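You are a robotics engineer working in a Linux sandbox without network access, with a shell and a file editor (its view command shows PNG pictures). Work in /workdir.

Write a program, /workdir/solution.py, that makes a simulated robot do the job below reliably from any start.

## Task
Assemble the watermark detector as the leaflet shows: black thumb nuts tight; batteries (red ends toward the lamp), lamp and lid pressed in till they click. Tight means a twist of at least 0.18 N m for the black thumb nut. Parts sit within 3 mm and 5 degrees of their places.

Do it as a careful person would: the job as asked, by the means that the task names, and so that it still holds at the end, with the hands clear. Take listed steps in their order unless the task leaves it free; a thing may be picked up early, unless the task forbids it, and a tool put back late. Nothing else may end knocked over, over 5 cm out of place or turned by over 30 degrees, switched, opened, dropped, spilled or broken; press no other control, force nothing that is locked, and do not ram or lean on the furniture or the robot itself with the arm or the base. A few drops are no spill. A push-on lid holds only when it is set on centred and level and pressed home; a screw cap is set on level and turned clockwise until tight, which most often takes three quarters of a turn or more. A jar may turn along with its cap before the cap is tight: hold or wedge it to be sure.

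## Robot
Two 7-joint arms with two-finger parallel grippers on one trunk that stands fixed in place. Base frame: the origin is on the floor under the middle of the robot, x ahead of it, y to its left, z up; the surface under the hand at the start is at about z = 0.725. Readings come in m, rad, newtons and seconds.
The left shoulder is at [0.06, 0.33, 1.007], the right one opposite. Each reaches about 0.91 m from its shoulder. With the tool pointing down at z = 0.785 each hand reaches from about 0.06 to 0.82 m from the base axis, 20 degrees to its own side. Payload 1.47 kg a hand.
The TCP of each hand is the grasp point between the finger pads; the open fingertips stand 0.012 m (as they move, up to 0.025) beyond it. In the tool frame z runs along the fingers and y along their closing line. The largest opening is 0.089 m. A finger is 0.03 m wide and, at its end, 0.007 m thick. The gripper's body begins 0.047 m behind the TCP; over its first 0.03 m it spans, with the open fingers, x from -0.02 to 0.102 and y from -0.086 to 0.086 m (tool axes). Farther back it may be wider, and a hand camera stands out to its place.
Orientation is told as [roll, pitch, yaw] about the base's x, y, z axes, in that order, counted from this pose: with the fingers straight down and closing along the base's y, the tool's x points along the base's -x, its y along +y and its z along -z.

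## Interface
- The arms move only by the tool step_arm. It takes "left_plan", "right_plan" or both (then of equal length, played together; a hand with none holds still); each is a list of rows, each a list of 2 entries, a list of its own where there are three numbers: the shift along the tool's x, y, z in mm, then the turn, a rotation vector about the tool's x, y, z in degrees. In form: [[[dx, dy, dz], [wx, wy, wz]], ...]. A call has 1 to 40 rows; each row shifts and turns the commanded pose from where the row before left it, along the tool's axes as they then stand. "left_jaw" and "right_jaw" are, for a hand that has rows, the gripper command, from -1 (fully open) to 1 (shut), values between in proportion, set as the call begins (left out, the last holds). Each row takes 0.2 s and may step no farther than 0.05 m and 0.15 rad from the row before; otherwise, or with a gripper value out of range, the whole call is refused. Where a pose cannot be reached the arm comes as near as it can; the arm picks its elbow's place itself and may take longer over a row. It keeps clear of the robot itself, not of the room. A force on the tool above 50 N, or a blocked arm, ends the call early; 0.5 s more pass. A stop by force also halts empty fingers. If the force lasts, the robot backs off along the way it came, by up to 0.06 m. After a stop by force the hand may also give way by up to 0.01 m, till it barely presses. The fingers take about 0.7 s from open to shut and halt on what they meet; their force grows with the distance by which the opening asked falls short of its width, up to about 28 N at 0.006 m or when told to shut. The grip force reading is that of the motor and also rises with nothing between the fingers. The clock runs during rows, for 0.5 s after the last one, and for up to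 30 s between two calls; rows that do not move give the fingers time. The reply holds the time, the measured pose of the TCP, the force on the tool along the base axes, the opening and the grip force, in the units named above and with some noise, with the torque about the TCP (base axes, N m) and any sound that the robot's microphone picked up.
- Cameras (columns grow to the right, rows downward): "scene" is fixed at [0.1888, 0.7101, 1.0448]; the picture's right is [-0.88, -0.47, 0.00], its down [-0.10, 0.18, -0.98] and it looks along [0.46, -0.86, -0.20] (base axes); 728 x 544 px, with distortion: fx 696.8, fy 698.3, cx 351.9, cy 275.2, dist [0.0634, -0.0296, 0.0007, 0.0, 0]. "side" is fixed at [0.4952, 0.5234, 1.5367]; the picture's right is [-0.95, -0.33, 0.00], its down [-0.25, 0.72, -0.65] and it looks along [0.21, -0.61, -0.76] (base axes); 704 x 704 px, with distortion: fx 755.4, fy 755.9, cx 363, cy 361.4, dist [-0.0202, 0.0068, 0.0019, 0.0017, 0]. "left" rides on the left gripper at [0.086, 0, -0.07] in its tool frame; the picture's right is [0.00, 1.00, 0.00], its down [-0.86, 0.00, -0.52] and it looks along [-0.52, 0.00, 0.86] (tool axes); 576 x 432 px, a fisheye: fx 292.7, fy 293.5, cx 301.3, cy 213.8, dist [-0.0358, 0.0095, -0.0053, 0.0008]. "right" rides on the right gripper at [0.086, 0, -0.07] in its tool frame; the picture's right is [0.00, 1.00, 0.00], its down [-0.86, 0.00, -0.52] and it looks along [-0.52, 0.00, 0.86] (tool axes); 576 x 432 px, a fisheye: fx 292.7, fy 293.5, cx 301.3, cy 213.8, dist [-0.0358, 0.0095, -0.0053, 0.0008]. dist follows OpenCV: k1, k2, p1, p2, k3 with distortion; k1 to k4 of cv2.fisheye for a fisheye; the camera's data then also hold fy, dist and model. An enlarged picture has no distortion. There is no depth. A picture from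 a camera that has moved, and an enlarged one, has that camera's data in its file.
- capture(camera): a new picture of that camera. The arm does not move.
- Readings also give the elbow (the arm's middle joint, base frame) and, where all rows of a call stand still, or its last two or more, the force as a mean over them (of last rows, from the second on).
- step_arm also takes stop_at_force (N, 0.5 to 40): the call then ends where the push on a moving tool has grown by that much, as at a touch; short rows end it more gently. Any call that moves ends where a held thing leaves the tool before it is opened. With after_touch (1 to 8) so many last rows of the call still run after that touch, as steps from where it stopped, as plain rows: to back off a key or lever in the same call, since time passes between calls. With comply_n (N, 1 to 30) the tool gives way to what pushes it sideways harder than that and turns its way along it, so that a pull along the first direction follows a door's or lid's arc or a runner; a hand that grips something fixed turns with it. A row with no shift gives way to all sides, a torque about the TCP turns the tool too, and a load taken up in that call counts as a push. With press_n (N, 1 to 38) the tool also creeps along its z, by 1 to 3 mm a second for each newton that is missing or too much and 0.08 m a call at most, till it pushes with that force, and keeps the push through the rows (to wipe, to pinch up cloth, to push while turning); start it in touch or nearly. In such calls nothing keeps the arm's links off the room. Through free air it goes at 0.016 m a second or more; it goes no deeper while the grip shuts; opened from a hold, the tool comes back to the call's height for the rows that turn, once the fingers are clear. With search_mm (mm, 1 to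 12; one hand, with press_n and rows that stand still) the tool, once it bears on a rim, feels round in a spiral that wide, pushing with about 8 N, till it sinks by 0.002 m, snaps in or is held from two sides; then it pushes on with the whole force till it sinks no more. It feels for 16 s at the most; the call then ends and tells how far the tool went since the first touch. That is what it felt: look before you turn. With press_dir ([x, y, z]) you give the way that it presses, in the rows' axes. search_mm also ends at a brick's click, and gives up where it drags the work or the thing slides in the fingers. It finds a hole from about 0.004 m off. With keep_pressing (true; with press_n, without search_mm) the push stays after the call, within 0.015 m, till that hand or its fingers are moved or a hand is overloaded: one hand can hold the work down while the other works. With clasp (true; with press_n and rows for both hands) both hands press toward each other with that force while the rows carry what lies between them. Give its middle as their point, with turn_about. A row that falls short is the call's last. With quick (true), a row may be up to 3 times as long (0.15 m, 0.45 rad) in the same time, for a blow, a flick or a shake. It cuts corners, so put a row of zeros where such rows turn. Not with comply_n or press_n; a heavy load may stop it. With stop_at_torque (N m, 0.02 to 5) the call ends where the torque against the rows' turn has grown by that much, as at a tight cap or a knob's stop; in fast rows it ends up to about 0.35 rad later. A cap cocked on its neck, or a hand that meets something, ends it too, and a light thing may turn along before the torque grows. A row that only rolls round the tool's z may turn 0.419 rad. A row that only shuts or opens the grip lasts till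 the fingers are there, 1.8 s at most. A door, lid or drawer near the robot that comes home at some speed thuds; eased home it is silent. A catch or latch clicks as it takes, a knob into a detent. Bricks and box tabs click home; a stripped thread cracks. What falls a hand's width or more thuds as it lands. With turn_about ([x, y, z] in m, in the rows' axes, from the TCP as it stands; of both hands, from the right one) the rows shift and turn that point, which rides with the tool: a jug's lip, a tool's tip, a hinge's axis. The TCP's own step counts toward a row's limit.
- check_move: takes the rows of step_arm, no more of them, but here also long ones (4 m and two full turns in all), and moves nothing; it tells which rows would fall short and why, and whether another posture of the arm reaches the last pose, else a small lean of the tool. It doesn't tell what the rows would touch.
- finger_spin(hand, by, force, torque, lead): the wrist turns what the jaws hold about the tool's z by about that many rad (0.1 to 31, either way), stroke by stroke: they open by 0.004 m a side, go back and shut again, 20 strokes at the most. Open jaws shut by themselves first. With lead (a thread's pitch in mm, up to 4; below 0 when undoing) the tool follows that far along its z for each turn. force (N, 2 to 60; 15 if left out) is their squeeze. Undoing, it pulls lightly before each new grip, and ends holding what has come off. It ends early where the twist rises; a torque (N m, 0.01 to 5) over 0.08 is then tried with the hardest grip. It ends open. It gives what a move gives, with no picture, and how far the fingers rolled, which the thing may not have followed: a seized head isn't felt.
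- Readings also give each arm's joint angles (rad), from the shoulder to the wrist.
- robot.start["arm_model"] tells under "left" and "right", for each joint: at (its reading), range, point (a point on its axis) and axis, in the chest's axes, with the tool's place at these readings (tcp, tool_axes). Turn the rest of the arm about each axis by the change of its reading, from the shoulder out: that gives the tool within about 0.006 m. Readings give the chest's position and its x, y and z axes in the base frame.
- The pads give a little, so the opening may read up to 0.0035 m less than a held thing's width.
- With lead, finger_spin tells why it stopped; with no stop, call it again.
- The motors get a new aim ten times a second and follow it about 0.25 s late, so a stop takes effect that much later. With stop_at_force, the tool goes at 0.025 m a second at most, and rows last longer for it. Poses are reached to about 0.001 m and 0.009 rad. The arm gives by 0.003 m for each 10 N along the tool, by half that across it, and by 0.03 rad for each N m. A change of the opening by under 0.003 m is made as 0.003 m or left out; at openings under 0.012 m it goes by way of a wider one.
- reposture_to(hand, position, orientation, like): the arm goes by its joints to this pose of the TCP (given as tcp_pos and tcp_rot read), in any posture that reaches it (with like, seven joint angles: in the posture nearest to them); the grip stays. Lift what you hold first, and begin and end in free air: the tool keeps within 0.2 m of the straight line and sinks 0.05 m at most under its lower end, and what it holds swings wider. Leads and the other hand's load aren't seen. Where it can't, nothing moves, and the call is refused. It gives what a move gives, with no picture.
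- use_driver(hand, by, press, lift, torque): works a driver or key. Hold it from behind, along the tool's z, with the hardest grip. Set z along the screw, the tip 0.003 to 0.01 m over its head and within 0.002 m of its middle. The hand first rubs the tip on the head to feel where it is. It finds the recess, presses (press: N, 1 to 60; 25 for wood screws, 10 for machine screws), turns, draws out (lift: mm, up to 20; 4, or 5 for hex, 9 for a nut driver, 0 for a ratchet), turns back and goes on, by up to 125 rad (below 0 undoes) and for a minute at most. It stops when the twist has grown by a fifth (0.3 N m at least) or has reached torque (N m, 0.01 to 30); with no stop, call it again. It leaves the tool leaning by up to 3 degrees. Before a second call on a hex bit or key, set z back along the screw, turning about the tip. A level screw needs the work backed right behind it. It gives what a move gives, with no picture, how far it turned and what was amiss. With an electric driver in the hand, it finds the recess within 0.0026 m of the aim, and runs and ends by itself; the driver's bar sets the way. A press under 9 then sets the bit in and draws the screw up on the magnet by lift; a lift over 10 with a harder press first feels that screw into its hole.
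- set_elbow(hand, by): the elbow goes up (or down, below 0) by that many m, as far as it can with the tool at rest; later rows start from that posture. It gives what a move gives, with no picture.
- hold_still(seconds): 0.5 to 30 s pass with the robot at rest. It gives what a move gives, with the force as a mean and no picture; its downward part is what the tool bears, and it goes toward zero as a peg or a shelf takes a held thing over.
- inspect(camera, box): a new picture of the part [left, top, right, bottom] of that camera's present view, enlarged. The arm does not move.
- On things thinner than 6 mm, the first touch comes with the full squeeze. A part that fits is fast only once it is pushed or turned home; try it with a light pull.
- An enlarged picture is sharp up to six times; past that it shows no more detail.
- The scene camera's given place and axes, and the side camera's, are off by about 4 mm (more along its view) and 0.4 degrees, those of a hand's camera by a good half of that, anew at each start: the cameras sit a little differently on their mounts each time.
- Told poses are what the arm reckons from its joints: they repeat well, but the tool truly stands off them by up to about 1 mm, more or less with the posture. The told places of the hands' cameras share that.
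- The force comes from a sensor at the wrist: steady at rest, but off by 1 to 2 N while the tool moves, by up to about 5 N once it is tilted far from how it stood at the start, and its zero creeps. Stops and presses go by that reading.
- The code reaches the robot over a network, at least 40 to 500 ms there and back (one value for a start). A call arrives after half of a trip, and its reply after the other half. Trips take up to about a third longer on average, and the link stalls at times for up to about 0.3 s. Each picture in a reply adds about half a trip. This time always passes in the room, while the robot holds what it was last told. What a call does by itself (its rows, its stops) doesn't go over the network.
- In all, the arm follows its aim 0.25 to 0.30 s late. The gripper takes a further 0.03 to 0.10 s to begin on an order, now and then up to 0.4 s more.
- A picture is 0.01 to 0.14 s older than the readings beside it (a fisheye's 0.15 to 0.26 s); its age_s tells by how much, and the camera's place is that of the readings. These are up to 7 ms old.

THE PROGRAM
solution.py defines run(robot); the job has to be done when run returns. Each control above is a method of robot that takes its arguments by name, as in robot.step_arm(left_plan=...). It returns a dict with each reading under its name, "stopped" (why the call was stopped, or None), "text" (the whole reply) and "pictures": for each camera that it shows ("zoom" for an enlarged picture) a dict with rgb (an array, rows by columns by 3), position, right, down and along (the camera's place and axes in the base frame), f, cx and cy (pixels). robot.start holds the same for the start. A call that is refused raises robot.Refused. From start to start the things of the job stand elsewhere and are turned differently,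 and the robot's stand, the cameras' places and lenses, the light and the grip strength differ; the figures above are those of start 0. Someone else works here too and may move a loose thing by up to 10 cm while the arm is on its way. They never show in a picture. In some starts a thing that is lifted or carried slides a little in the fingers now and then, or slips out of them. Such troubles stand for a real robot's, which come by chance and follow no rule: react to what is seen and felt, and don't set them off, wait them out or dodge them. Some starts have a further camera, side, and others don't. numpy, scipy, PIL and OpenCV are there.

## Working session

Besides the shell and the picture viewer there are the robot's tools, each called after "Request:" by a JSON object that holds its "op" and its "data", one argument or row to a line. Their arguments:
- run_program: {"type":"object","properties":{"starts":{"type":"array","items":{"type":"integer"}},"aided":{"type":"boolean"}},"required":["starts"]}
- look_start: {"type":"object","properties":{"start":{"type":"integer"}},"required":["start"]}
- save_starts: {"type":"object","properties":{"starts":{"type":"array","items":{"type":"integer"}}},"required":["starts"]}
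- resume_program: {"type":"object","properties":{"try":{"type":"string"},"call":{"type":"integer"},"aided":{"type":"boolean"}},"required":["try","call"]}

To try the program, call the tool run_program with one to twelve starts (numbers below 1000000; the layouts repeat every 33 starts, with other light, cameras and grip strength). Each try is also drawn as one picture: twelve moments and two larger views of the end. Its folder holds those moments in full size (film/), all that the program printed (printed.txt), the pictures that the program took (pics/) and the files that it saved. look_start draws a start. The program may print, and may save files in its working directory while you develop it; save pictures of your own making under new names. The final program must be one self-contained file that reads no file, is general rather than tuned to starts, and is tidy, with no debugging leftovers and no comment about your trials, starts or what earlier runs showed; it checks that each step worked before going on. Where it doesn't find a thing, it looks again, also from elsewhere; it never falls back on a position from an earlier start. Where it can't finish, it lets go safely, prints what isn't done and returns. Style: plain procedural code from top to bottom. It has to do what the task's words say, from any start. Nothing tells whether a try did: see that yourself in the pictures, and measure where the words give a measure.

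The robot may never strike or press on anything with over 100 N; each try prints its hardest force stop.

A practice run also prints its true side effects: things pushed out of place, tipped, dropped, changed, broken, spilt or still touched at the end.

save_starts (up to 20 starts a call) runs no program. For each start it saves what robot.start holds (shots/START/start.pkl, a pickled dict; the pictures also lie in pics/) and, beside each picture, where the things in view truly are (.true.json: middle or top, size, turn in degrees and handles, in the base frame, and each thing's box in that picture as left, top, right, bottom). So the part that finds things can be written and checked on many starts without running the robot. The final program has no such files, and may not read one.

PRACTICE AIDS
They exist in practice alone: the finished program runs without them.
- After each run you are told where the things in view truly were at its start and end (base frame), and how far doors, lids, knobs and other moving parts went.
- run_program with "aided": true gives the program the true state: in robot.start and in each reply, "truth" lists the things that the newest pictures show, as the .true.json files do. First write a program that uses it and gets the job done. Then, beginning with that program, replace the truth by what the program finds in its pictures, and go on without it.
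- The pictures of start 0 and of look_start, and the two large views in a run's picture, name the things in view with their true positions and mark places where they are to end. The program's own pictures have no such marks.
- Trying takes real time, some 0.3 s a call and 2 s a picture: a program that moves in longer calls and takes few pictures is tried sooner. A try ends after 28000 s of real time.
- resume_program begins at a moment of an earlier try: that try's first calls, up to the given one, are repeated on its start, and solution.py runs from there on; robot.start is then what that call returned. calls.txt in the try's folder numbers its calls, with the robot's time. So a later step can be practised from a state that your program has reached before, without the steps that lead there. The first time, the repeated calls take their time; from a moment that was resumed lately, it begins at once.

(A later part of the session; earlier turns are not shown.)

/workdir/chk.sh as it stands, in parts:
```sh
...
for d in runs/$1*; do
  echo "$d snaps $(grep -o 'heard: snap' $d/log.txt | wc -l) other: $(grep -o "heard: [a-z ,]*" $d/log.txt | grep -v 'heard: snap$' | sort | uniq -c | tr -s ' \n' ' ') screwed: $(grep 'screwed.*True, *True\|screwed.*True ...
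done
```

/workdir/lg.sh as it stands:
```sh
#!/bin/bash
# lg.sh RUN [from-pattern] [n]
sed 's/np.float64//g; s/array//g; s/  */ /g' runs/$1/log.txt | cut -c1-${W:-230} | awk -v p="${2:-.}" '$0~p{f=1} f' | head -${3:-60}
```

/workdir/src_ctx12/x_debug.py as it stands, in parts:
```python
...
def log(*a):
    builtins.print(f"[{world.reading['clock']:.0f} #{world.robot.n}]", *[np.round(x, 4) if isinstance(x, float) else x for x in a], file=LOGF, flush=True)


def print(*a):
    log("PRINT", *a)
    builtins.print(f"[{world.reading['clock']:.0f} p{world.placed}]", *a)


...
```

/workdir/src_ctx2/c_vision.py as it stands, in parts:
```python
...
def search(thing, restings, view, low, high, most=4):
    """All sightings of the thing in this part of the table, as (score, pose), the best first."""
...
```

Request:
{"op": "resume_program", "data": {
  "try": "046_start227",
  "call": 67
}}

```text
start 227: the program ran to its end; ended at 434 s after 118 calls; force stops 0; side effects: none; picture: runs/047_start227/film.png
truly, at the start (base frame, m): detector base middle [0.658, -0.099, 0.758], turned 133.0 degrees; stamp plate middle [0.463, -0.184, 0.729], turned -115.0 degrees; clear acrylic block middle [0.494, -0.349, 0.735], turned -98.0 degrees; blue clamp frame middle [0.676, -0.325, 0.74], turned -75.0 degrees; green filter slide middle [0.728, 0.096, 0.756], turned -126.0 degrees; black thumb nut middle [0.56, -0.343, 0.731], turned -62.0 degrees; black thumb nut middle [0.713, -0.433, 0.731], turned 48.0 degrees; orange lamp plug middle [0.53, 0.119, 0.741], turned -81.0 degrees; battery middle [0.593, 0.227, 0.736], turned -108.0 degrees; battery middle [0.643, 0.211, 0.736], turned -108.0 degrees; grey battery lid middle [0.49, -0.056, 0.734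], turned -127.0 degrees; orange index tab middle [0.52, -0.505, 0.738], turned -99.0 degrees
truly, at the end (base frame, m): detector base middle [0.599, -0.02, 0.758], turned 103.0 degrees; stamp plate middle [0.586, 0.041, 0.751], turned 102.0 degrees; clear acrylic block middle [0.586, 0.041, 0.765], turned -78.0 degrees; blue clamp frame middle [0.676, -0.325, 0.74], turned -75.0 degrees; green filter slide middle [0.728, 0.096, 0.756], turned -126.0 degrees; black thumb nut middle [0.56, -0.343, 0.731], turned -62.0 degrees; black thumb nut middle [0.713, -0.433, 0.731], turned 48.0 degrees; orange lamp plug middle [0.53, 0.119, 0.741], turned -81.0 degrees; battery middle [0.593, 0.227, 0.736], turned -108.0 degrees; battery middle [0.643, 0.211, 0.736], turned -108.0 degrees; grey battery lid middle [0.49, -0.056, 0.734], turned -127.0 degrees; filter holder middle [0.728, 0.096, 0.735], turned -36.0 degrees; battery rest middle [0.617, 0.219, 0.729], turned -108.0 degrees; leaflet middle [0.938, -0.015, 0.858], turned -81.0 degrees; frame rest middle [0.676, -0.325, 0.731], turned -75.0 degrees
```

```bash
cd /workdir; ./lg.sh 047_start227 . 45
```

```text
[138 #67] STEP 0 stamp plate
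[138 #67] CHECKPOINT 0 call 67
[147 #70] wide v001_wide
[171 #78] calibrated left ['right', 'left'] [ 0.89 1.14 -0.16 0.03 -0.1 -0.07]
[182 #82] fathom ['v002_fathom', 'v003_fathom'] stamp plate [827.5 162.9] score 0.3311 (([835.34, 158.33, 729. ]), 'up', ([ 0., 0., -1.]), 'heading', 8)
[182 #82] calibrated left ['right', 'left'] [ 0.89 1.14 -0.16 0.03 -0.1 -0.07]
[202 #86] fathom ['v004_fathom', 'v005_fathom'] stamp plate [845. 15.4] score 0.2396 (([839.57, 42.75, 745. ]), 'up', ([1., 0., 0.]), 'heading', -172)
[202 #86] calibrated left ['right', 'left'] [ 0.89 1.14 -0.16 0.03 -0.1 -0.07]
[223 #90] fathom ['v006_fathom', 'v007_fathom'] stamp plate [585.76 41.49] score 0.9141 (([595.01, 38.07, 767.79]), 'up', ([-1., 0., -0.]), 'heading', 149)
[223 #90] FOUND stamp plate [595.01 38.07 767.79] 149
[223 #90] way ('left', (36.83), 'w', 48, 'grip', ([-29.92, 0. , 0. , 0. , 90.01, 0. ]), 'part', ([595.01, 38.07, 767.79]), 'goal', (([450., 95.]), 20))
[223 #90] calibrated left ['right', 'left'] [ 0.89 1.14 -0.16 0.03 -0.1 -0.07]
[250 #92] sight v008_sight stamp plate [0.96 0.97 0.96 0.51 0.63 0.26] at [594.86 38.12 767.89] 165 base None
[260 #98] closed tcp [595.1 38.4 797.9] F [0.0, -0.2, -0.1] T [0.03, 0.0, 0.0] gap 0.0479 gf 27.6 j7 2.49
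[269 #101] play left 12 {'stop_at_force': 4} tcp [451.2 95.9 776.1] F [-0.4, 0.1, -0.1] T [0.01, -0.05, 0.01] gap 0.0479 gf 27.4 j7 2.37 ['stopped in row 11 (left hand): the force on the tool changed by as much as was asked; the c
[269 #101] lowered True (0.035, 4, 0.003) tcp [451.2 95.9 776.1] F [-0.4, 0.1, -0.1] T [0.01, -0.05, 0.01] gap 0.0479 gf 27.4 j7 2.37 
[273 #103] way ('left', (7.45), 'w', 48, 'grip', ([ -9.49, 0. , 21.95, 155.9 , -0. , 90.01]), 'part', ([451.17, 95.82, 745. ]), 'goal', (([ 465., -205.]), -120))
[273 #103] calibrated left ['right', 'left'] [ 0.89 1.14 -0.16 0.03 -0.1 -0.07]
[281 #105] sight v009_sight stamp plate [0.81 0.48 0.48 0.48 0.48 0.48 0.81 0.83 0.56 0.3 0.17] at [451.89 96.33 745.25] -5 base None
[290 #110] closed tcp [472.2 104.2 754.5] F [0.3, -0.2, 0.2] T [0.04, 0.02, -0.02] gap 0.0479 gf 28.0 j7 -0.27
[304 #113] play left 12 {'stop_at_force': 4} tcp [ 469.5 -197.7 752.9] F [0.5, 0.1, 0.5] T [-0.07, 0.0, 0.03] gap 0.0479 gf 27.5 j7 2.29 ['stopped in row 10 (left hand): the force on the tool changed by as much as was asked; the c
[304 #113] lowered True (0.035, 4, 0.003) tcp [ 469.5 -197.7 752.9] F [0.5, 0.1, 0.5] T [-0.07, 0.0, 0.03] gap 0.0479 gf 27.5 j7 2.29 
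[307 #115] way ('right', (0.8), 'w', 40, 'grip', ([ -0. , -0. , 21.39, 127.29, -127.29, -0. ]), 'part', ([ 464.86, -205.65, 729. ]), 'goal', None)
[307 #115] calibrated right ['right', 'left'] [ 1.7 1.76 2.79 0.12 0.02 -0.01]
[323 #119] sight v010_sight stamp plate [0.92 0.91 0.92 0.62 0.14 0.15] at [ 464.86 -204.92 729.05] -120 base None
[331 #123] closed tcp [ 464.4 -204.6 750.6] F [-0.2, -0.8, -0.2] T [0.11, -0.04, 0.01] gap 0.0399 gf 27.8 j7 -2.55
[341 #126] measure v011_measure stamp plate [0.97 0.32 0.96 0.96 0.26] at [586.5 42.78 798.19] 102 base 0.97 held [ 0.34 -0.05 -0.08 0.2 0.53 0.15] base [599.32 -19.79 724.58 102.44]
[344 #128] measure v012_measure stamp plate [0.96 0.34 0.96 0.96 0.36] at [584.98 41.85 777.74] 102 base 0.95 held [-0.08 -0.18 -0.03 0.3 0.79 0.13] base [599.08 -19.88 724.61 102.46]
[346 #130] measure v013_measure stamp plate [0.86 0.36 0.86 0.86 0.38] at [585.01 41.71 770.88] 102 base 0.95 held [ 0.25 0.04 -0.07 0.32 0.73 0.16] base [599.15 -20.11 724.67 102.45]
[351 #132] lowered False (0.021,) tcp [586.2 41. 772.2] F [-0.8, -0.3, 3.7] T [0.15, -0.13, 0.02] gap 0.0399 gf 27.6 j7 0.10 [-0.07 -0.87 0.21 -0.21 0.02 -0.14]
[357 #136] seat_height -0.0856 v014_seat stamp plate [0.94 0.94 0.94 0.62 0.24 0.12] at [585.96 41.12 750.64] 102 base 0.96
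[357 #136] STEP 1 clear acrylic block
[357 #136] CHECKPOINT 1 call 136
[357 #136] way ('right', (0.29), 'w', 40, 'grip', ([ 0. , 0. , 20.89, 127.29, -127.29, 0. ]), 'part', ([ 493.51, -347.19, 735. ]), 'goal', None)
[357 #136] calibrated right ['right', 'left'] [ 1.7 1.76 2.79 0.12 0.02 -0.01]
[362 #138] sight v015_sight clear acrylic block [1. 1.] at [ 493.71 -348.33 734.08] 82 base None
[372 #144] closed tcp [ 493.7 -348.1 755.8] F [-0.5, -0.3, 0.0] T [0.08, -0.06, 0.01] gap 0.0399 gf 28.0 j7 -0.32
[381 #147] measure v016_measure clear acrylic block [0.89 0.7 0.91 0.91 0.3 ] at [584.35 41.47 802.14] 102 base 0.98 held [ 0.63 -0.38 0.4 0.09 -0.54 0.07] base [599.26 -19.82 724.67 102.42]
[383 #149] measure v017_measure clear acrylic block [0.95 0.94 0.95 0.95 0.44] at [584.54 41.78 783.46] 102 base 0.98 held [ 0.46 -0.66 0.65 0.04 -0.74 0.06] base [599.27 -19.67 724.55 102.45]
[386 #151] measure v018_measure clear acrylic block [0.92 0.93 0.93 0.59 0.51] at [584.71 41.45 776.46] 102 base 0.97 held [ 0.43 0.03 0.66 0.06 -0.93 0.06] base [599.13 -19.94 724.71 102.45]
[393 #156] play right 7 {'stop_at_force': 5} tcp [585.1 41.1 791.4] F [-1.2, -0.8, -0.2] T [0.08, -0.09, 0.02] gap 0.0399 gf 27.6 j7 0.10 ['stopped in row 5 (right hand): the force on the tool changed by as much as was asked; the 
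[393 #156] lowered True (0.013000000000000001,) tcp [585.1 41.1 791.4] F [-1.2, -0.8, -0.2] T [0.08, -0.09, 0.02] gap 0.0399 gf 27.6 j7 0.10 [ 0.18 0.15 5.15 0.13 -0.23 -0.09]
[396 #159] measure v019_measure clear acrylic block [0.95 0.7 0.95 0.95 0.62] at [585.97 41.53 776.18] 102 base 0.98 held [ 0.37 -0.37 0.84 0.03 -0.75 0.01] base [599.12 -19.75 724.47 102.45]
[407 #166] play right 7 {'stop_at_force': 5} tcp [585.5 41.4 792.1] F [-1.3, -1.4, 0.1] T [0.1, -0.1, 0.0] gap 0.0399 gf 27.6 j7 0.11 ['stopped in row 5 (right hand): the force on the tool changed by as much as was asked; the comm
[407 #166] lowered True (0.013000000000000001,) tcp [585.5 41.4 792.1] F [-1.3, -1.4, 0.1] T [0.1, -0.1, 0.0] gap 0.0399 gf 27.6 j7 0.11 [ 0.58 -0.28 5.91 -0.05 -0.14 -0.04]
```

```bash
cd /workdir; W=200 ./lg.sh 046_start221 "STEP 2" 95 | grep -v calibrated
```

```text
[256 #147] STEP 2 blue clamp frame
[256 #147] CHECKPOINT 2 call 147
[256 #147] way ('right', (0.8), 'w', 48, 'grip', ([ -0. , 2.53, 16.02, 119.28, -119.28, 15.7 ]), 'part', ([ 746.83, -292.5 , 740. ]), 'goal', None)
[261 #149] sight v054_sight blue clamp frame [0.9 0.9 0.91] at [ 745.42 -290.75 739.91] 79 base None
[272 #155] closed tcp [ 743.5 -290.8 755.7] F [-0.3, 0.6, 0.0] T [-0.06, -0.05, -0.01] gap 0.0479 gf 27.9 j7 0.35
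[275 #156] play right 5 {} tcp [ 743.7 -290.1 776.4] F [-0.6, 0.3, -0.3] T [-0.05, -0.11, 0.0] gap 0.0 gf 21.7 j7 0.34 ['stopped in row 7 (right hand): the held thing left the tool; the commanded pose
[275 #156] PRINT Trouble: the right hand was stopped on its way (stopped in row 7 (right hand): the held thing left the tool; the commanded pose is now the measured one)
[281 #159] STEP 2 blue clamp frame
[284 #161] wide v055_wide
[294 #165] fathom ['v056_fathom', 'v057_fathom'] blue clamp frame [ 741. -287.7] score 0.962 (([ 745.28, -290.92, 740. ]), 'up', ([0., 0., 1.]), 'heading', 79)
[294 #165] FOUND blue clamp frame [ 745.28 -290.92 740. ] 79
[294 #165] way ('right', (0.78), 'w', 48, 'grip', ([ -0. , 0. , 12.92, 127.29, -127.29, -0. ]), 'part', ([ 745.28, -290.92, 740. ]), 'goal', None)
[311 #167] sight v058_sight blue clamp frame [0.99 0.98 0.98] at [ 745. -290.93 740.2 ] 79 base None
[320 #171] closed tcp [ 745.1 -290.7 754.1] F [-0.2, 0.4, 0.2] T [-0.04, -0.07, 0.01] gap 0.0479 gf 27.7 j7 0.26
[329 #174] measure v059_measure blue clamp frame [0.14 0.11 0.16 0.75 0.75] at [454.46 -45.35 818.14] 166 base 0.87 held [-0.83 -0.18 7.14 -0.13 -0.04 0.04] base [514.75 -59.45 725.22 166.38]
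[331 #176] measure v060_measure blue clamp frame [0.73 0.15 0.23 0.73 0.73] at [454.76 -44.06 804.5 ] 166 base 0.97 held [-0.57 0.07 7.08 -0.14 -0.09 0.02] base [514.8 -59.35 725.14 166.42]
[334 #178] measure v061_measure blue clamp frame [0.75 0.23 0.75 0.75 0.75] at [454.57 -44.51 797.51] 166 base 0.98 held [-0.43 0.03 7.16 -0.16 -0.06 0.03] base [514.72 -59.35 725.11 166.47]
[342 #182] lowered False (0.021,) tcp [454.7 -44.3 798.2] F [-1.3, -0.1, 3.8] T [-0.01, -0.11, 0.04] gap 0.0479 gf 27.7 j7 -0.56 [-0.65 -0.1 0.02 0.23 0.05 -0.1 ]
[349 #186] seat_height -0.0425 v062_seat blue clamp frame [0.93 0.93 0.93] at [454.64 -45.21 778.07] 166 base 0.94
[349 #186] STEP 3 black thumb nut
[349 #186] CHECKPOINT 3 call 186
[349 #186] way ('right', (0.22), 'w', 26, 'grip', ([ 0. , 0. , 21.35, 90.01, -155.9 , -0. ]), 'part', ([ 647.68, -427.92, 731.5 ]), 'goal', None)
[362 #189] sight v063_sight black thumb nut [0.95 0.92] at [ 647.77 -423.69 731.48] -1 base None
[371 #194] closed tcp [ 647.7 -423.5 753.3] F [-0.4, 0.4, 0.1] T [-0.05, -0.07, 0.01] gap 0.0263 gf 28.2 j7 1.83
[387 #198] measure v064_measure black thumb nut [0.95 0.94 0.94 0.94 0.12] at [464.19 -8.67 827.7 ] -74 base 0.86 held [ 0.04 -0.47 0.44 0.04 -0.12 0. ] base [514.7 -59.71 725.34 166.41]
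[389 #200] measure v065_measure black thumb nut [0.95 0.95 0.95 0.95 0.13] at [463.69 -8.06 807.69] -74 base 0.88 held [ 0.12 -0.47 0.46 0.07 -0.08 0. ] base [514.54 -59.77 725.3 166.38]
[392 #202] measure v066_measure black thumb nut [0.94 0.94 0.94 0.94 0.09] at [463.97 -7.94 800.95] -74 base 0.87 held [-0.15 -0.36 0.47 0.1 -0.01 0. ] base [514.7 -59.73 725.2 166.39]
[404 #209] play right 5 {'stop_at_force': 5} tcp [462.6 -8.7 815. ] F [-0.1, 0.6, 0.4] T [-0.11, -0.1, 0.03] gap 0.0256 gf 27.7 j7 -1.98 ['stopped in row 6 (right hand): the force on the tool changed 
[404 #209] lowered True (0.009000000000000001,) tcp [462.6 -8.7 815. ] F [-0.1, 0.6, 0.4] T [-0.11, -0.1, 0.03] gap 0.0256 gf 27.7 j7 -1.98 [-0.02 0.06 5.49 0.1 -0.01 -0.31]
[410 #213] seat_height 5.6567 v067_seat black thumb nut [0.91 0.91 0.91 0.91 0.91 0.56] at [462.29 -8.96 793.13] 167 base 0.95
[422 #219] closed tcp [461.9 -8.5 815.1] F [-0.4, 1.1, 0.3] T [-0.01, -0.05, 0.0] gap 0.0263 gf 27.3 j7 -2.24
[531 #272] screwed (3, (0.005656704620512487), (4.656704620512487), False) (29.146, False)
[533 #274] seat_height 1.0283 v068_seat black thumb nut [0.84 0.84 0.84 0.86 0.81 0.72] at [462. -8.91 788.55] 167 base 0.97
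[533 #274] STEP 4 black thumb nut
[533 #274] CHECKPOINT 4 call 274
[533 #274] way ('right', (0.0), 'w', 26, 'grip', ([ 0. , 0. , 21.35, 155.9 , -90.01, 0. ]), 'part', ([ 622.55, -196.14, 731.5 ]), 'goal', None)
[541 #276] sight v069_sight black thumb nut [0.15 0.98 1. ] at [ 620.7 -185.38 731.46] -0 base None
[549 #280] closed tcp [ 620.5 -185.9 752.5] F [-0.9, 0.4, 0.4] T [-0.06, -0.14, 0.0] gap 0.0263 gf 27.7 j7 1.28
[562 #284] measure v070_measure black thumb nut [0.93 0.92 0.92 0.24 0.06] at [446. -81.56 827.58] -133 base 0.94 held [-1.72 -0.45 -0.43 -0.02 -0.31 -0. ] base [514.4 -59.45 725.18 166.65]
[565 #286] measure v071_measure black thumb nut [0.93 0.93 0.93 0.08 0.09] at [444.53 -81.21 808.62] -133 base 0.94 held [-1.49 -0.37 -0.5 -0.02 -0.54 -0. ] base [514.25 -59.43 725.22 166.66]
[568 #288] measure v072_measure black thumb nut [0.92 0.91 0.91 0.23 0.06] at [445.01 -81.13 800.39] -133 base 0.97 held [-1.43 -0.13 -0.55 -0.02 -0.58 -0. ] base [514.25 -59.4 725.3 166.65]
[571 #289] play right 5 {'stop_at_force': 5} tcp [443.8 -81.2 813.5] F [-0.9, 0.4, 0.8] T [-0.08, -0.2, -0.02] gap 0.0256 gf 27.7 j7 -2.21 ['stopped in row 6 (right hand): the force on the tool change
[571 #289] lowered True (0.009000000000000001,) tcp [443.8 -81.2 813.5] F [-0.9, 0.4, 0.8] T [-0.08, -0.2, -0.02] gap 0.0256 gf 27.7 j7 -2.21 [-0.55 0.68 4.92 0.21 0.28 0.06]
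[577 #293] seat_height 5.3951 v073_seat black thumb nut [0.93 0.94 0.96 0.97 0.93 0.66] at [444.16 -81.79 793.17] 167 base 0.97
[588 #299] closed tcp [444. -81.6 815.6] F [-1.1, 2.3, 0.4] T [-0.05, -0.09, 0.01] gap 0.0259 gf 27.5 j7 -2.37
[673 #339] screwed (4, (0.005395088546412352), (4.395088546412352), False) (27.461, False)
[675 #341] seat_height 0.4964 v074_seat black thumb nut [0.89 0.9 0.9 0.9 0.86 0.66] at [444.04 -82.36 788.64] 167 base 0.96
[693 #347] closed tcp [443.9 -82.1 811.6] F [-0.9, 1.5, 0.2] T [-0.05, -0.12, 0.0] gap 0.0263 gf 28.2 j7 -2.44
[766 #379] play right 6 {'stop_at_torque': 0.175} tcp [443.9 -83.5 811.9] F [-0.5, 0.6, 0.3] T [-0.19, -0.1, -0.17] gap 0.0256 gf 27.9 j7 -1.71 ['stopped in row 3 (right hand): the torque grew by the 
[771 #382] screwed (4, 0.0015, 4, True) (10.232, True)
[782 #388] closed tcp [459.8 -10.7 811.4] F [-0.8, 2.0, 0.9] T [-0.05, -0.09, 0.0] gap 0.0259 gf 28.3 j7 -2.42
[828 #406] play right 6 {'stop_at_torque': 0.19499999999999998} tcp [459.5 -10.2 811.1] F [-1.1, 0.7, 5.3] T [-0.09, -0.04, 0.08] gap 0.0263 gf 28.1 j7 -1.03 []
[831 #407] play right 6 {'stop_at_torque': 0.15499999999999997} tcp [459.8 -10.8 810.2] F [-1.1, 0.4, 1.2] T [-0.07, -0.11, -0.16] gap 0.0256 gf 27.2 j7 -0.52 ['stopped in row 7 (right hand): the torq
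[836 #410] screwed (3, 0.0015, 4, True) (6.524, True)
[850 #417] closed tcp [443.6 -82.8 810. ] F [-0.6, 1.0, 0.2] T [-0.02, -0.02, -0.01] gap 0.0263 gf 27.9 j7 -2.50
[854 #419] play right 6 {'stop_at_torque': 0.3} tcp [444.7 -83.6 808.7] F [0.0, 0.7, 0.3] T [-0.08, -0.12, -0.03] gap 0.0259 gf 28.0 j7 -2.22 ['stopped in row 5 (right hand): the torque grew by the am
[859 #422] screwed (4, 0.0, 4, True) (0.2719999999999998, True)
[859 #422] STEP 5 green filter slide
[859 #422] CHECKPOINT 5 call 422
[859 #422] way ('right', (1.81), 'w', 48, 'grip', ([ -9.34, 0. , 35.34, 0. , 150.01, 0. ]), 'part', ([735.94, 6.67, 756. ]), 'goal', None)
[868 #424] sight v075_sight green filter slide [0.13 0.97 0.12 0.38 0.47 0.31 0.38 0.4 0.82] at [731.38 15.98 756.91] 75 base None
[880 #430] closed tcp [729.9 7.9 791.5] F [-0.8, 0.1, 0.6] T [-0.04, -0.1, -0.06] gap 0.0479 gf 28.3 j7 1.68
[887 #433] measure v076_measure green filter slide [0.73 0.9 0.9 0.9 0.43] at [490.78 -56.56 816.1 ] 167 base 0.95 held [ 1.28 0.11 -2.03 0.23 -0.73 -0.22] base [511.32 -60.88 725.09 167.02]
[890 #435] measure v077_measure green filter slide [0.9 0.89 0.89 0.89 0.24] at [488.19 -56.15 794.54] 167 base 0.94 held [ 1.32 0.31 -1.92 0.28 -1.07 -0.21] base [510.96 -60.92 725.25 167.05]
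[893 #437] measure v078_measure green filter slide [0.87 0.88 0.89 0.88 0.31] at [487.69 -55.85 787.68] 167 base 0.95 held [ 1.19 0.38 -1.75 0.36 -0.92 -0.26] base [510.98 -60.89 725.15 167.06]
[906 #444] play right 11 {'stop_at_force': 5} tcp [495.8 -57.2 803.2] F [0.2, 0.3, 1.1] T [-0.08, -0.17, 0.05] gap 0.0479 gf 27.9 j7 0.43 ['stopped in row 12 (right hand): the force on the tool change
[906 #444] lowered True (0.021,) tcp [495.8 -57.2 803.2] F [0.2, 0.3, 1.1] T [-0.08, -0.17, 0.05] gap 0.0479 gf 27.9 j7 0.43 [-0.4 0.06 0.67 -0.1 -0.04 -0.43]
[913 #448] seat_height 0.3275 v079_seat green filter slide [0.87 0.88 0.85 0.54 0.13 0.22] at [489.54 -55.83 768.47] 167 base 0.91
[913 #448] STEP 6 orange lamp plug
[913 #448] CHECKPOINT 6 call 448
[913 #448] way ('right', (0.38), 'w', 30, 'grip', ([ -0. , 0. , 27.67, 180.01, -0. , 0. ]), 'part', ([494.45, 42.32, 741. ]), 'goal', None)
[919 #450] sight v080_sight orange lamp plug [0.94 0.65 0.94] at [493.18 48.63 740.87] -84 base None
[927 #454] closed tcp [492.8 48.7 769.3] F [-1.0, 0.4, 0.3] T [-0.03, -0.18, 0.0] gap 0.0299 gf 27.8 j7 1.97
[941 #458] measure v081_measure orange lamp plug [0.75 0.75 0.76 0.36 0.12] at [514.12 -61.83 800.35] 167 base 0.87 held [-1.32 -0.38 0.55 -0.05 -0.07 0.04] base [513.35 -61.46 725.35 166.99]
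[944 #460] measure v082_measure orange lamp plug [0.65 0.61 0.58 0.58 0.14] at [513.96 -62.15 779.47] 167 base 0.91 held [-0.48 -0.65 0.56 -0.13 -0.12 0.1 ] base [513.28 -61.54 724.99 167.03]
[947 #462] measure v083_measure orange lamp plug [0.6 0.58 0.57 0.03 0.02] at [515.33 -62.28 771.39] 167 base 0.9 held [-0.81 -0.91 0.54 -0.2 -0.24 0.16] base [513.04 -61.67 725.17 167. ]
[956 #467] play right 5 {'stop_at_force': 5} tcp [513.9 -60.9 795.7] F [-0.8, 0.2, -0.2] T [-0.07, -0.13, 0.0] gap 0.0299 gf 28.0 j7 -2.33 ['stopped in row 5 (right hand): the force on the tool change
[956 #467] lowered True (0.0097,) tcp [513.9 -60.9 795.7] F [-0.8, 0.2, -0.2] T [-0.07, -0.13, 0.0] gap 0.0299 gf 28.0 j7 -2.33 [ 0.16 -0.02 4.32 0.03 -0.28 0.24]
[959 #470] measure v084_measure orange lamp plug [0.58 0.56 0.56 0.03 0.02] at [513.88 -61.3 771.87] 167 base 0.91 held [-0.17 -0.59 0.56 -0.25 -0.19 0.23] base [513.06 -61.36 725. 167.03]
[965 #473] play right 5 {'stop_at_force': 5} tcp [514.6 -60.9 796.1] F [-0.4, 0.7, -0.2] T [-0.09, -0.08, 0.0] gap 0.0299 gf 27.7 j7 -2.33 ['stopped in row 5 (right hand): the force on the tool change
[965 #473] lowered True (0.0097,) tcp [514.6 -60.9 796.1] F [-0.4, 0.7, -0.2] T [-0.09, -0.08, 0.0] gap 0.0299 gf 27.7 j7 -2.33 [-0.11 -0.13 4.87 0.15 0.08 0.13]
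[968 #476] measure v085_measure orange lamp plug [0.58 0.57 0.57 0.18 0.02] at [514.87 -61.63 771.97] 167 base 0.93 held [-0.26 -0.66 0.56 -0.27 -0.22 0.24] base [513.11 -61.49 725.1 167. ]
[974 #479] play right 5 {'stop_at_force': 5} tcp [515.5 -61. 797.2] F [-0.6, 0.7, -0.1] T [-0.12, -0.09, 0.0] gap 0.0299 gf 28.2 j7 -2.33 ['stopped in row 4 (right hand): the force on the tool changed
```

```bash
cd /workdir; for s in 221 230 225 228 232; do echo == $s; sed 's/np.float64//g; s/array//g; s/  */ /g' runs/046_start$s/log.txt | grep "STEP\|lowered" | sed 's/F \[.*j7//' | cut -c1-150 | awk '/STEP/{printf "\n%s", $0; next} {printf "\n     %s", $0}' | awk 'BEGIN{RS="\n\\["} {n=gsub(/lowered/,"lowered"); if(n>=3) print "["$0}' ; done
```

```text
== 221
[148 #84] STEP 1 clear acrylic block
     [192 #106] lowered True (0.013000000000000001,) tcp [454.5 -43. 791.5]  -0.57 [-0.22 0.4 5.18 0.31 -0.06 -0.15]
     [199 #111] lowered True (0.013000000000000001,) tcp [454.9 -43. 792.4]  -0.58 [-0.48 0.17 6.06 -0.04 0.02 0.21]
     [210 #118] lowered True (0.013000000000000001,) tcp [455.4 -42.5 792.7]  -0.57 [-0.78 -0.43 6.16 0.1 0.04 -0.1 ]
     [222 #126] lowered True (0.013000000000000001,) tcp [453.6 -43. 792. ]  -0.58 [ 0.71 0.4 5.56 -0.13 -0.28 0.34]
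     [237 #136] lowered True (0.013000000000000001,) tcp [455. -42.9 792.5]  -0.57 [-0.85 0.14 5.89 -0.22 0.28 -0.21]
     [245 #141] lowered False (0.013000000000000001,) tcp [454.1 -43.1 785.8]  -0.56 [ 0.12 0.66 -0.77 -0.13 0.22 -0.18]
[913 #448] STEP 6 orange lamp plug
     [956 #467] lowered True (0.0097,) tcp [513.9 -60.9 795.7]  -2.33 [ 0.16 -0.02 4.32 0.03 -0.28 0.24]
     [965 #473] lowered True (0.0097,) tcp [514.6 -60.9 796.1]  -2.33 [-0.11 -0.13 4.87 0.15 0.08 0.13]
     [974 #479] lowered True (0.0097,) tcp [515.5 -61. 797.2]  -2.33 [-1.06 -0.29 5.87 0.14 0.16 0.16]
     [986 #487] lowered True (0.0097,) tcp [513.8 -61.1 795.6]  -2.33 [ 0.43 0. 4.02 -0.11 -0.11 0.1 ]
     [1001 #497] lowered True (0.0097,) tcp [514.3 -60.4 795.9]  -2.33 [ 0.11 -0.71 4.47 -0.06 -0.18 0.1 ]
     [1015 #507] lowered True (0.0097,) tcp [514.5 -62.3 796.1]  -2.31 [-0.3 1.19 5.04 0.12 0.11 -0.39]
     [1027 #515] lowered True (0.0097,) tcp [514. -60. 796.3]  -2.32 [ 0.61 -1.02 5.07 -0.05 0.04 -0.08]
     [1042 #525] lowered True (0.0097,) tcp [515.4 -61.1 796.8]  -2.32 [-1.09 -0.2 5.45 -0.11 0.11 -0.1 ]
     [1056 #535] lowered True (0.0097,) tcp [515.3 -60.6 796.2]  -2.32 [-0.79 -0.38 4.89 0.15 -0.46 -0.03]
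     [1064 #540] lowered False (0.0097,) tcp [513.3 -61.1 792.7]  -2.31 [ 1.07 0.19 1.46 -0.12 0.25 -0.03]
     [1079 #547] lowered True (0.0173, 20, 0.001) tcp [515.9 -60.9 804.4]  -2.31 
[1241 #612] STEP 9 grey battery lid
     [1290 #635] lowered True (0.0175,) tcp [570.6 -74.6 786.6]  -1.74 [ 0.14 0. 7.71 0.29 -0.07 -0.12]
     [1306 #645] lowered True (0.0175,) tcp [570.4 -74.4 780.8]  -1.73 [ 0.42 -0.1 1.92 0.24 -0.21 -0.15]
     [1325 #652] lowered True (0.0175, 20, 0.001) tcp [573.3 -75.8 791.1]  -0.62 
== 230
[136 #69] STEP 1 clear acrylic block
     [173 #87] lowered True (0.013000000000000001,) tcp [489.6 43.5 794.3]  -0.57 [-0.07 0.17 5.09 0.2 0.05 0.15]
     [180 #92] lowered True (0.013000000000000001,) tcp [489.7 43.3 794.2]  -0.58 [ 0.09 0.41 4.67 0.09 -0.13 0.1 ]
     [193 #102] lowered True (0.013000000000000001,) tcp [490.1 44.5 795.3]  -0.58 [-0.48 -0.58 5.79 0.02 -0.18 0.21]
     [202 #108] lowered True (0.013000000000000001,) tcp [489.4 43.2 793.6]  -0.58 [ 0.27 0.48 3.99 -0.02 -0.12 0.2 ]
     [210 #114] lowered True (0.013000000000000001,) tcp [490.2 43.8 794.6]  -0.59 [-0.53 0.1 5.02 0.14 -0.23 0.15]
     [222 #122] lowered True (0.013000000000000001,) tcp [489.9 43.3 789.1]  -0.57 [-0.45 0.24 -0.12 0.07 0.09 -0.2 ]
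[750 #379] STEP 5 green filter slide
     [784 #399] lowered True (0.021,) tcp [533.5 47.5 814. ]  -1.00 [-0.53 0.54 15.29 0.09 0.16 -0.23]
     [795 #407] lowered True (0.021,) tcp [532.7 47.5 813. ]  -1.01 [-0.02 0.4 14.26 -0.28 0.18 0.1 ]
     [802 #412] lowered True (0.021,) tcp [533.7 47.5 813.3]  -1.00 [-0.59 0.61 14.4 0.01 -0.2 -0.01]
     [811 #417] lowered True (0.021,) tcp [532.5 47.4 799.2]  -1.01 [ 0.43 0.58 0.41 -0.23 0.14 -0.07]
[817 #421] STEP 6 orange lamp plug
     [845 #436] lowered True (0.0097,) tcp [552.6 49.4 795.5]  -0.98 [-0.06 -0.28 4.28 -0.3 0.05 -0.02]
     [851 #440] lowered True (0.0097,) tcp [552.9 49.1 796. ]  -0.97 [-0.41 0.41 4.74 0.21 0.32 -0.06]
     [862 #448] lowered True (0.0097,) tcp [553.1 49.2 795.8]  -0.97 [-0.38 -0.1 4.54 -0.34 0.15 -0.14]
     [873 #456] lowered True (0.0097,) tcp [552.6 49. 792.9]  -0.96 [ 0.39 0.32 1.59 -0.05 -0.04 -0.08]
     [889 #463] lowered True (0.0173, 20, 0.001) tcp [553.4 48.4 803.6]  -0.96 
== 225
[788 #460] STEP 5 green filter slide
     [815 #474] lowered True (0.021,) tcp [ 557.4 -122.9 816.5]  1.02 [ 0.08 -0.31 8.53 -0.39 0.13 0.01]
     [827 #484] lowered True (0.021,) tcp [ 557.5 -122.8 816.7]  1.03 [-0.19 -0.08 8.84 0.1 0.03 0.06]
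     [839 #494] lowered True (0.021,) tcp [ 557.7 -122.6 819.1]  1.05 [-0.38 0.69 11.42 0.21 -0.02 -0.07]
     [852 #504] lowered False (0.021,) tcp [ 556.7 -122.6 805.1]  1.05 [ 0.32 -0.12 -2.61 0.24 -0.32 -0.06]
[858 #508] STEP 6 orange lamp plug
     [893 #529] lowered True (0.0097,) tcp [ 584.2 -108.3 794.9]  -0.77 [-0.31 0.07 4.63 0.21 -0.05 -0.37]
     [904 #539] lowered True (0.0097,) tcp [ 584.6 -108.5 795. ]  -0.78 [-0.25 0.4 4.81 0.14 -0.07 0.16]
     [916 #549] lowered True (0.0097,) tcp [ 584.3 -109.2 794.5]  -0.78 [-0.2 0.3 4.43 -0.26 0.11 -0.13]
     [927 #559] lowered True (0.0097,) tcp [ 583.5 -109. 791.6]  -0.77 [ 0.21 -0.04 1.54 0.22 -0.04 -0.04]
     [941 #567] lowered True (0.0173, 20, 0.001) tcp [ 584.6 -109.5 803.9]  -0.76 
== 228
[599 #349] STEP 5 green filter slide
     [661 #380] lowered True (0.021,) tcp [642.3 -23.8 817.1]  1.16 [ 0.24 -0.49 14.44 -0.02 0. 0.11]
     [668 #386] lowered True (0.021,) tcp [643.3 -23.7 817.2]  1.17 [ 0.31 0.57 14.66 0.11 0.05 -0.27]
     [679 #396] lowered True (0.021,) tcp [644.4 -23.5 818.1]  1.16 [-0.17 1.43 15.52 -0.05 -0.05 -0.03]
     [686 #401] lowered False (0.021,) tcp [642.9 -23.7 802.9]  1.16 [ 0.37 -0.05 0.39 0.06 -0.19 0.05]
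[692 #405] STEP 6 orange lamp plug
     [723 #424] lowered True (0.0097,) tcp [644.8 -5.6 795.5]  -1.88 [ 0.44 -0.08 3.73 -0.09 0.09 -0.22]
     [730 #429] lowered True (0.0097,) tcp [644.6 -5.9 792.7]  -1.88 [ 0.51 -0.3 1.39 0.05 -0.1 0.28]
     [743 #436] lowered True (0.0173, 20, 0.001) tcp [647.7 -7.8 805.1]  -1.91 
     [751 #439] lowered False (0.0238, 33, 0.001) tcp [646.5 -7.8 803.9]  -1.90 
== 232
[159 #90] STEP 1 clear acrylic block
     [192 #109] lowered True (0.013000000000000001,) tcp [650.5 -82.9 792.2]  0.23 [ 0.13 -0.28 5.12 0.34 -0.04 -0.17]
     [201 #115] lowered True (0.013000000000000001,) tcp [650.6 -82.7 792. ]  0.24 [-0.04 -0.13 4.81 0.16 0.02 -0.36]
     [210 #122] lowered True (0.013000000000000001,) tcp [651.3 -82.8 793.4]  0.23 [ 0.14 0.47 6.16 0.24 -0.05 0.04]
     [219 #128] lowered False (0.013000000000000001,) tcp [650.7 -82.5 786.5]  0.22 [-0.31 -0.31 -0.85 -0.15 0.21 0.05]
```

```bash
cd /workdir; cat > t32.py <<'E'
import re,glob,numpy as np,collections
from scipy.optimize import minimize
rest={0:0,1:0,2:0,3:6,4:6,5:0,6:1.3,7:4.6,8:4.6,9:1.5}
D=collections.defaultdict(list); N=collections.defaultdict(list)
for f in sorted(glob.glob('runs/03[7-9]_*/log.txt')+glob.glob('runs/04[036]_*/log.txt')):
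    step=None; cnt=collections.Counter()
    for l in open(f):
        m=re.search(r'STEP (\d)',l)
        if m: step=int(m.group(1))
        if 'lowered' in l and l.rstrip().endswith(']') and step is not None:
            m=re.search(r'j7 \S+ \[(.*)\]$',l.rstrip())
            if not m: continue
            v=np.array(m.group(1).split(),float)
            D[step].append((*v, v[2]<rest[step]+2+(step in(7,8)))); cnt[step]+=1
    for s,c in cnt.items(): N[s].append(c)
for s in sorted(D):
    d=np.array(D[s]); ok=d[:,6]>0
    def nll(p):
        r=((d[:,0]-p[0])/p[2])**2+((d[:,1]-p[1])/p[3])**2
        q=np.clip(p[4]*np.exp(-0.5*r),1e-3,1-1e-3)
        return -(np.log(q)[ok].sum()+np.log(1-q)[~ok].sum())
    p=minimize(nll,[0,0,1,1,.9],bounds=[(-1.5,1.5)]*2+[(.2,5)]*2+[(.3,1)]).x
    print(s,len(d),'ok',ok.mean().round(2),'centre',p.round(2),'ok mean',d[ok,:2].mean(0).round(2),'fail mean',d[~ok,:2].mean(0).round(2) if (~ok).any() else '', 'counts',sorted(collections.Counter(N[s]).items()))
E
python3 t32.py
```

```text
0 78 ok 0.88 centre [-1.01  0.09  4.11  0.82  1.  ] ok mean [-0.08  0.04] fail mean [-0.17 -0.11] counts [(1, 60), (2, 9)]
1 218 ok 0.32 centre [-0.02  1.06  0.36  2.85  0.52] ok mean [0.01 0.14] fail mean [0.09 0.1 ] counts [(1, 34), (2, 4), (3, 1), (4, 16), (6, 8), (7, 1), (10, 3), (12, 2)]
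2 69 ok 0.99 centre [-0.47 -0.45  5.    5.    1.  ] ok mean [-0.02 -0.  ] fail mean [0.33 0.34] counts [(1, 67), (2, 1)]
3 72 ok 0.94 centre [0.01 0.53 5.   2.1  1.  ] ok mean [ 0.08 -0.02] fail mean [ 0.12 -0.48] counts [(1, 64), (2, 4)]
4 75 ok 0.91 centre [-0.6   0.17  2.08  1.77  1.  ] ok mean [0.07 0.23] fail mean [0.22 0.31] counts [(1, 64), (2, 2), (3, 1), (4, 1)]
5 123 ok 0.55 centre [ 0.27 -0.29  0.84  1.03  0.74] ok mean [0.14 0.01] fail mean [0.02 0.19] counts [(1, 49), (2, 9), (4, 5), (6, 3), (8, 1), (10, 1)]
6 138 ok 0.49 centre [ 0.69 -0.02  0.8   0.59  0.84] ok mean [ 0.22 -0.02] fail mean [-0.09  0.03] counts [(1, 43), (2, 12), (4, 9), (5, 1), (7, 1), (10, 1), (13, 1)]
7 69 ok 1.0 centre [ 0.   -0.24  5.    5.    1.  ] ok mean [-0.   -0.24] fail mean  counts [(1, 67), (2, 1)]
8 83 ok 0.98 centre [-0.1   0.1   1.08  5.    1.  ] ok mean [0.21 1.46] fail mean [ 1.01 -0.18] counts [(1, 67), (16, 1)]
9 84 ok 0.81 centre [-0.66  0.06  1.41  0.85  1.  ] ok mean [-0.04  0.02] fail mean [ 0.08 -0.16] counts [(1, 59), (2, 7), (4, 1), (7, 1)]
```

```bash
cd /workdir; cat > t33.py <<'E'
import re,glob,numpy as np,collections
from scipy.optimize import minimize
rest={0:0,1:0,2:0,3:6,4:6,5:0,6:1.3,7:4.6,8:4.6,9:1.5}
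NUDGES = [(0, 0)] * 2 + [(r * np.cos(k * 1.05), r * np.sin(k * 1.05)) for r in (0.8, 1.6) for k in (0, 3, 1, 4, 2, 5)]
rows=[]
for f in sorted(glob.glob('runs/03[7-9]_*/log.txt')+glob.glob('runs/04[0356]_*/log.txt')):
    step=None; k=0; hd=None; hand=None
    for l in open(f):
        m=re.search(r'STEP (\d) (.*)',l)
        if m: step=m.group(2).strip(); k=0
        m=re.search(r"way \('(\w+)'",l)
        if m: hand=m.group(1)
        if ' measure ' in l:
            m=re.search(r'base \[([^\]]*)\]\s*$',l)
            if m: hd=float(m.group(1).split()[3])*np.pi/180
        if 'lowered' in l and l.rstrip().endswith(']') and step is not None:
            m=re.search(r'tcp \[([^\]]*)\].*j7 (\S+) \[(.*)\]$',l.rstrip())
            if not m: continue
            v=np.array(m.group(3).split(),float); tcp=np.array(m.group(1).split(),float); j7=float(m.group(2))
            R=np.array([[np.cos(hd),-np.sin(hd)],[np.sin(hd),np.cos(hd)]])
            r={'black thumb nut':6,'orange lamp plug':1.3,'battery':5.6,'grey battery lid':1.5}.get(step,0)
            sh=np.array([60,330 if hand=='left' else -330]); a=tcp[:2]-sh; a/=np.linalg.norm(a)
            w=R@v[:2]
            rows.append((step,k,*w,*v[:2],w@a,(w@[-a[1],a[0]])*(1 if hand=='left' else -1),j7,v[2]<r+2,v[5],hand=='left')); k+=1
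for s in sorted({r[0] for r in rows}):
    d=np.array([r[1:] for r in rows if r[0]==s],float); ok=d[:,8]>0; first=d[:,0]==0
    print(s,len(d),'first ok %.2f'%ok[first].mean(),'first: world',d[first,1:3].mean(0).round(2),'sd',d[first,1:3].std(0).round(2),'radial',d[first,5:7].mean(0).round(2))
    print('     first ok ',d[first&ok,1:7].mean(0).round(2),' first fail',d[first&~ok,1:7].mean(0).round(2) if (first&~ok).any() else '')
    print('     by nudge',[(int(k),int(ok[d[:,0]==k].sum()),int((d[:,0]==k).sum())) for k in np.unique(d[:,0])])
    for lo,hi in ((0,.8),(.8,1.6),(1.6,3)):
        m=first&(np.abs(d[:,7])>=lo)&(np.abs(d[:,7])<hi)
        if m.any(): print('       |j7|',lo,hi,int(m.sum()),ok[m].mean().round(2),end='')
    print()
E
python3 t33.py
```

```text
battery 178 first ok 0.99 first: world [ 0.2  -0.07] sd [0.46 0.43] radial [0.22 0.04]
     first ok  [ 0.2  -0.07 -0.01 -0.15  0.22  0.05]  first fail [ 0.16 -0.51  0.51 -0.15  0.33 -0.42]
     by nudge [(0, 160, 161), (1, 2, 3), (2, 2, 2), (3, 1, 1), (4, 1, 1), (5, 0, 1), (6, 1, 1), (7, 1, 1), (8, 1, 1), (9, 1, 1), (10, 1, 1), (11, 1, 1), (12, 1, 1), (13, 0, 1), (14, 1, 1)]
       |j7| 0 0.8 70 1.0       |j7| 0.8 1.6 30 0.97       |j7| 1.6 3 61 1.0
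black thumb nut 159 first ok 0.95 first: world [ 0.18 -0.06] sd [0.37 0.41] radial [0.1  0.18]
     first ok  [ 0.16 -0.08  0.1   0.09  0.07  0.19]  first fail [ 0.54  0.28  0.19 -0.03  0.61  0.09]
     by nudge [(0, 140, 148), (1, 6, 8), (2, 1, 2), (3, 1, 1)]
       |j7| 0 0.8 7 0.57       |j7| 0.8 1.6 38 0.95       |j7| 1.6 3 103 0.97
blue clamp frame 81 first ok 0.99 first: world [0.33 0.17] sd [0.34 0.34] radial [0.39 0.02]
     first ok  [ 0.33  0.18 -0.01  0.02  0.39  0.01]  first fail [ 0.15 -0.45  0.33  0.34  0.    0.47]
     by nudge [(0, 79, 80), (1, 1, 1)]
       |j7| 0 0.8 37 1.0       |j7| 0.8 1.6 23 0.96       |j7| 1.6 3 20 1.0
clear acrylic block 253 first ok 0.51 first: world [0.   0.08] sd [0.38 0.44] radial [ 0.05 -0.08]
     first ok  [ 0.06  0.14  0.    0.22  0.12 -0.1 ]  first fail [-0.06  0.02  0.03  0.04 -0.01 -0.07]
     by nudge [(0, 42, 82), (1, 6, 40), (2, 1, 34), (3, 18, 33), (4, 0, 15), (5, 8, 15), (6, 1, 7), (7, 0, 6), (8, 0, 6), (9, 3, 6), (10, 0, 3), (11, 2, 3), (12, 0, 1), (13, 0, 1), (14, 1, 1)]
       |j7| 0 0.8 45 0.27       |j7| 0.8 1.6 19 0.68       |j7| 1.6 3 18 0.94
green filter slide 136 first ok 0.75 first: world [ 0.16 -0.17] sd [0.31 0.28] radial [ 0.21 -0.06]
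     first ok  [ 0.18 -0.17  0.07  0.06  0.24 -0.05]  first fail [ 0.08 -0.18 -0.01  0.05  0.14 -0.07]
     by nudge [(0, 60, 80), (1, 10, 20), (2, 0, 10), (3, 5, 10), (4, 0, 5), (5, 3, 5), (6, 0, 2), (7, 1, 2), (8, 0, 1), (9, 1, 1)]
       |j7| 0 0.8 29 0.83       |j7| 0.8 1.6 24 0.71       |j7| 1.6 3 27 0.7
grey battery lid 97 first ok 0.88 first: world [ 0.26 -0.08] sd [0.24 0.29] radial [0.3  0.01]
     first ok  [ 0.27 -0.1  -0.04  0.01  0.31  0.01]  first fail [ 0.19  0.04  0.11 -0.09  0.21  0.  ]
     by nudge [(0, 70, 80), (1, 8, 10), (2, 0, 2), (3, 1, 2), (4, 0, 1), (5, 0, 1), (6, 1, 1)]
       |j7| 0 0.8 31 1.0       |j7| 0.8 1.6 18 0.83       |j7| 1.6 3 31 0.77
orange lamp plug 159 first ok 0.63 first: world [ 0.18 -0.12] sd [0.28 0.34] radial [ 0.25 -0.06]
     first ok  [ 0.21 -0.16  0.13 -0.06  0.27 -0.06]  first fail [ 0.15 -0.05  0.    0.06  0.2  -0.06]
     by nudge [(0, 50, 79), (1, 13, 29), (2, 1, 16), (3, 10, 15), (4, 2, 5), (5, 0, 3), (6, 1, 3), (7, 0, 2), (8, 0, 2), (9, 1, 2), (10, 0, 1), (11, 0, 1), (12, 1, 1)]
       |j7| 0 0.8 36 0.61       |j7| 0.8 1.6 17 0.76       |j7| 1.6 3 26 0.58
stamp plate 91 first ok 0.88 first: world [0.26 0.13] sd [0.22 0.31] radial [ 0.31 -0.04]
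     first ok  [ 0.26  0.09 -0.08  0.04  0.3  -0.01]  first fail [ 0.24  0.39 -0.2  -0.09  0.4  -0.22]
     by nudge [(0, 71, 81), (1, 10, 10)]
       |j7| 0 0.8 49 0.86       |j7| 0.8 1.6 14 1.0       |j7| 1.6 3 18 0.83
```

```bash
cd /workdir; cat >> t33.py <<'E'
print()
for s in ('orange lamp plug','green filter slide','clear acrylic block','grey battery lid'):
    d=np.array([r[1:] for r in rows if r[0]==s],float); ok=d[:,8]>0; d=d[d[:,0]<6]; ok=d[:,8]>0
    hd=np.arctan2(d[:,2],d[:,1])-np.arctan2(d[:,4],d[:,3])
    radial=np.arctan2(d[:,2],d[:,1])-np.arctan2(d[:,6]*np.where(d[:,10]>0,1,-1),d[:,5])
    toolx=radial-d[:,7]
    def nll(p,use):
        b=p[:2]*use[0]; w=p[2]*use[1]; t=p[3]*use[2]
        e=d[:,3:5]-b-w*np.c_[np.cos(radial-hd),np.sin(radial-hd)]-t*np.c_[np.cos(toolx-hd),np.sin(toolx-hd)]
        q=np.clip(p[6]*np.exp(-0.5*((e/p[4:6])**2).sum(1)),1e-3,1-1e-3)
        return -(np.log(q)[ok].sum()+np.log(1-q)[~ok].sum())
    for use in ((0,0,0),(1,0,0),(0,1,0),(0,0,1),(1,1,1)):
        r=minimize(nll,[0,0,0,0,1,1,.9],args=(use,),bounds=[(-1.5,1.5)]*4+[(.2,5)]*2+[(.3,1)])
        print(s,use,'nll %.1f'%r.fun,r.x.round(2))
E
python3 t33.py | tail -20
```

```text
orange lamp plug (0, 0, 0) nll 96.2 [0.   0.   0.   0.   1.17 0.56 0.66]
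orange lamp plug (1, 0, 0) nll 89.7 [ 0.85 -0.13  0.    0.    1.06  0.58  0.86]
orange lamp plug (0, 1, 0) nll 95.1 [0.   0.   0.16 0.   1.15 0.49 0.67]
orange lamp plug (0, 0, 1) nll 95.4 [ 0.    0.    0.   -0.23  0.98  0.58  0.7 ]
orange lamp plug (1, 1, 1) nll 85.0 [ 0.43 -0.13  0.22 -0.31  0.67  0.48  0.83]
green filter slide (0, 0, 0) nll 81.9 [0.   0.   0.   0.   0.8  1.05 0.74]
green filter slide (1, 0, 0) nll 80.0 [ 0.21 -0.31  0.    0.    0.71  1.28  0.78]
green filter slide (0, 1, 0) nll 81.9 [0.   0.   0.04 0.   0.8  1.01 0.74]
green filter slide (0, 0, 1) nll 78.4 [0.   0.   0.   0.45 0.94 0.74 0.83]
green filter slide (1, 1, 1) nll 73.4 [ 0.73  0.01 -0.61  1.5   2.85  1.16  0.9 ]
clear acrylic block (0, 0, 0) nll 127.3 [0.   0.   0.   0.   0.35 5.   0.5 ]
clear acrylic block (1, 0, 0) nll 127.1 [-0.01  1.5   0.    0.    0.35  4.99  0.52]
clear acrylic block (0, 1, 0) nll 127.2 [ 0.    0.   -0.03  0.    0.36  5.    0.51]
clear acrylic block (0, 0, 1) nll 126.3 [ 0.    0.    0.   -0.78  0.66  0.78  0.57]
clear acrylic block (1, 1, 1) nll 114.0 [-0.15  0.08 -1.37 -1.46  2.4   1.51  1.  ]
grey battery lid (0, 0, 0) nll 41.5 [0.   0.   0.   0.   5.   0.88 0.89]
grey battery lid (1, 0, 0) nll 40.0 [-1.02  0.08  0.    0.    2.09  0.94  1.  ]
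grey battery lid (0, 1, 0) nll 35.5 [0.   0.   0.44 0.   0.6  0.73 1.  ]
grey battery lid (0, 0, 1) nll 41.2 [ 0.    0.    0.   -0.45  5.    0.93  0.9 ]
grey battery lid (1, 1, 1) nll 31.3 [-0.22 -0.21  0.77 -0.21  0.9   4.16  1.  ]
```

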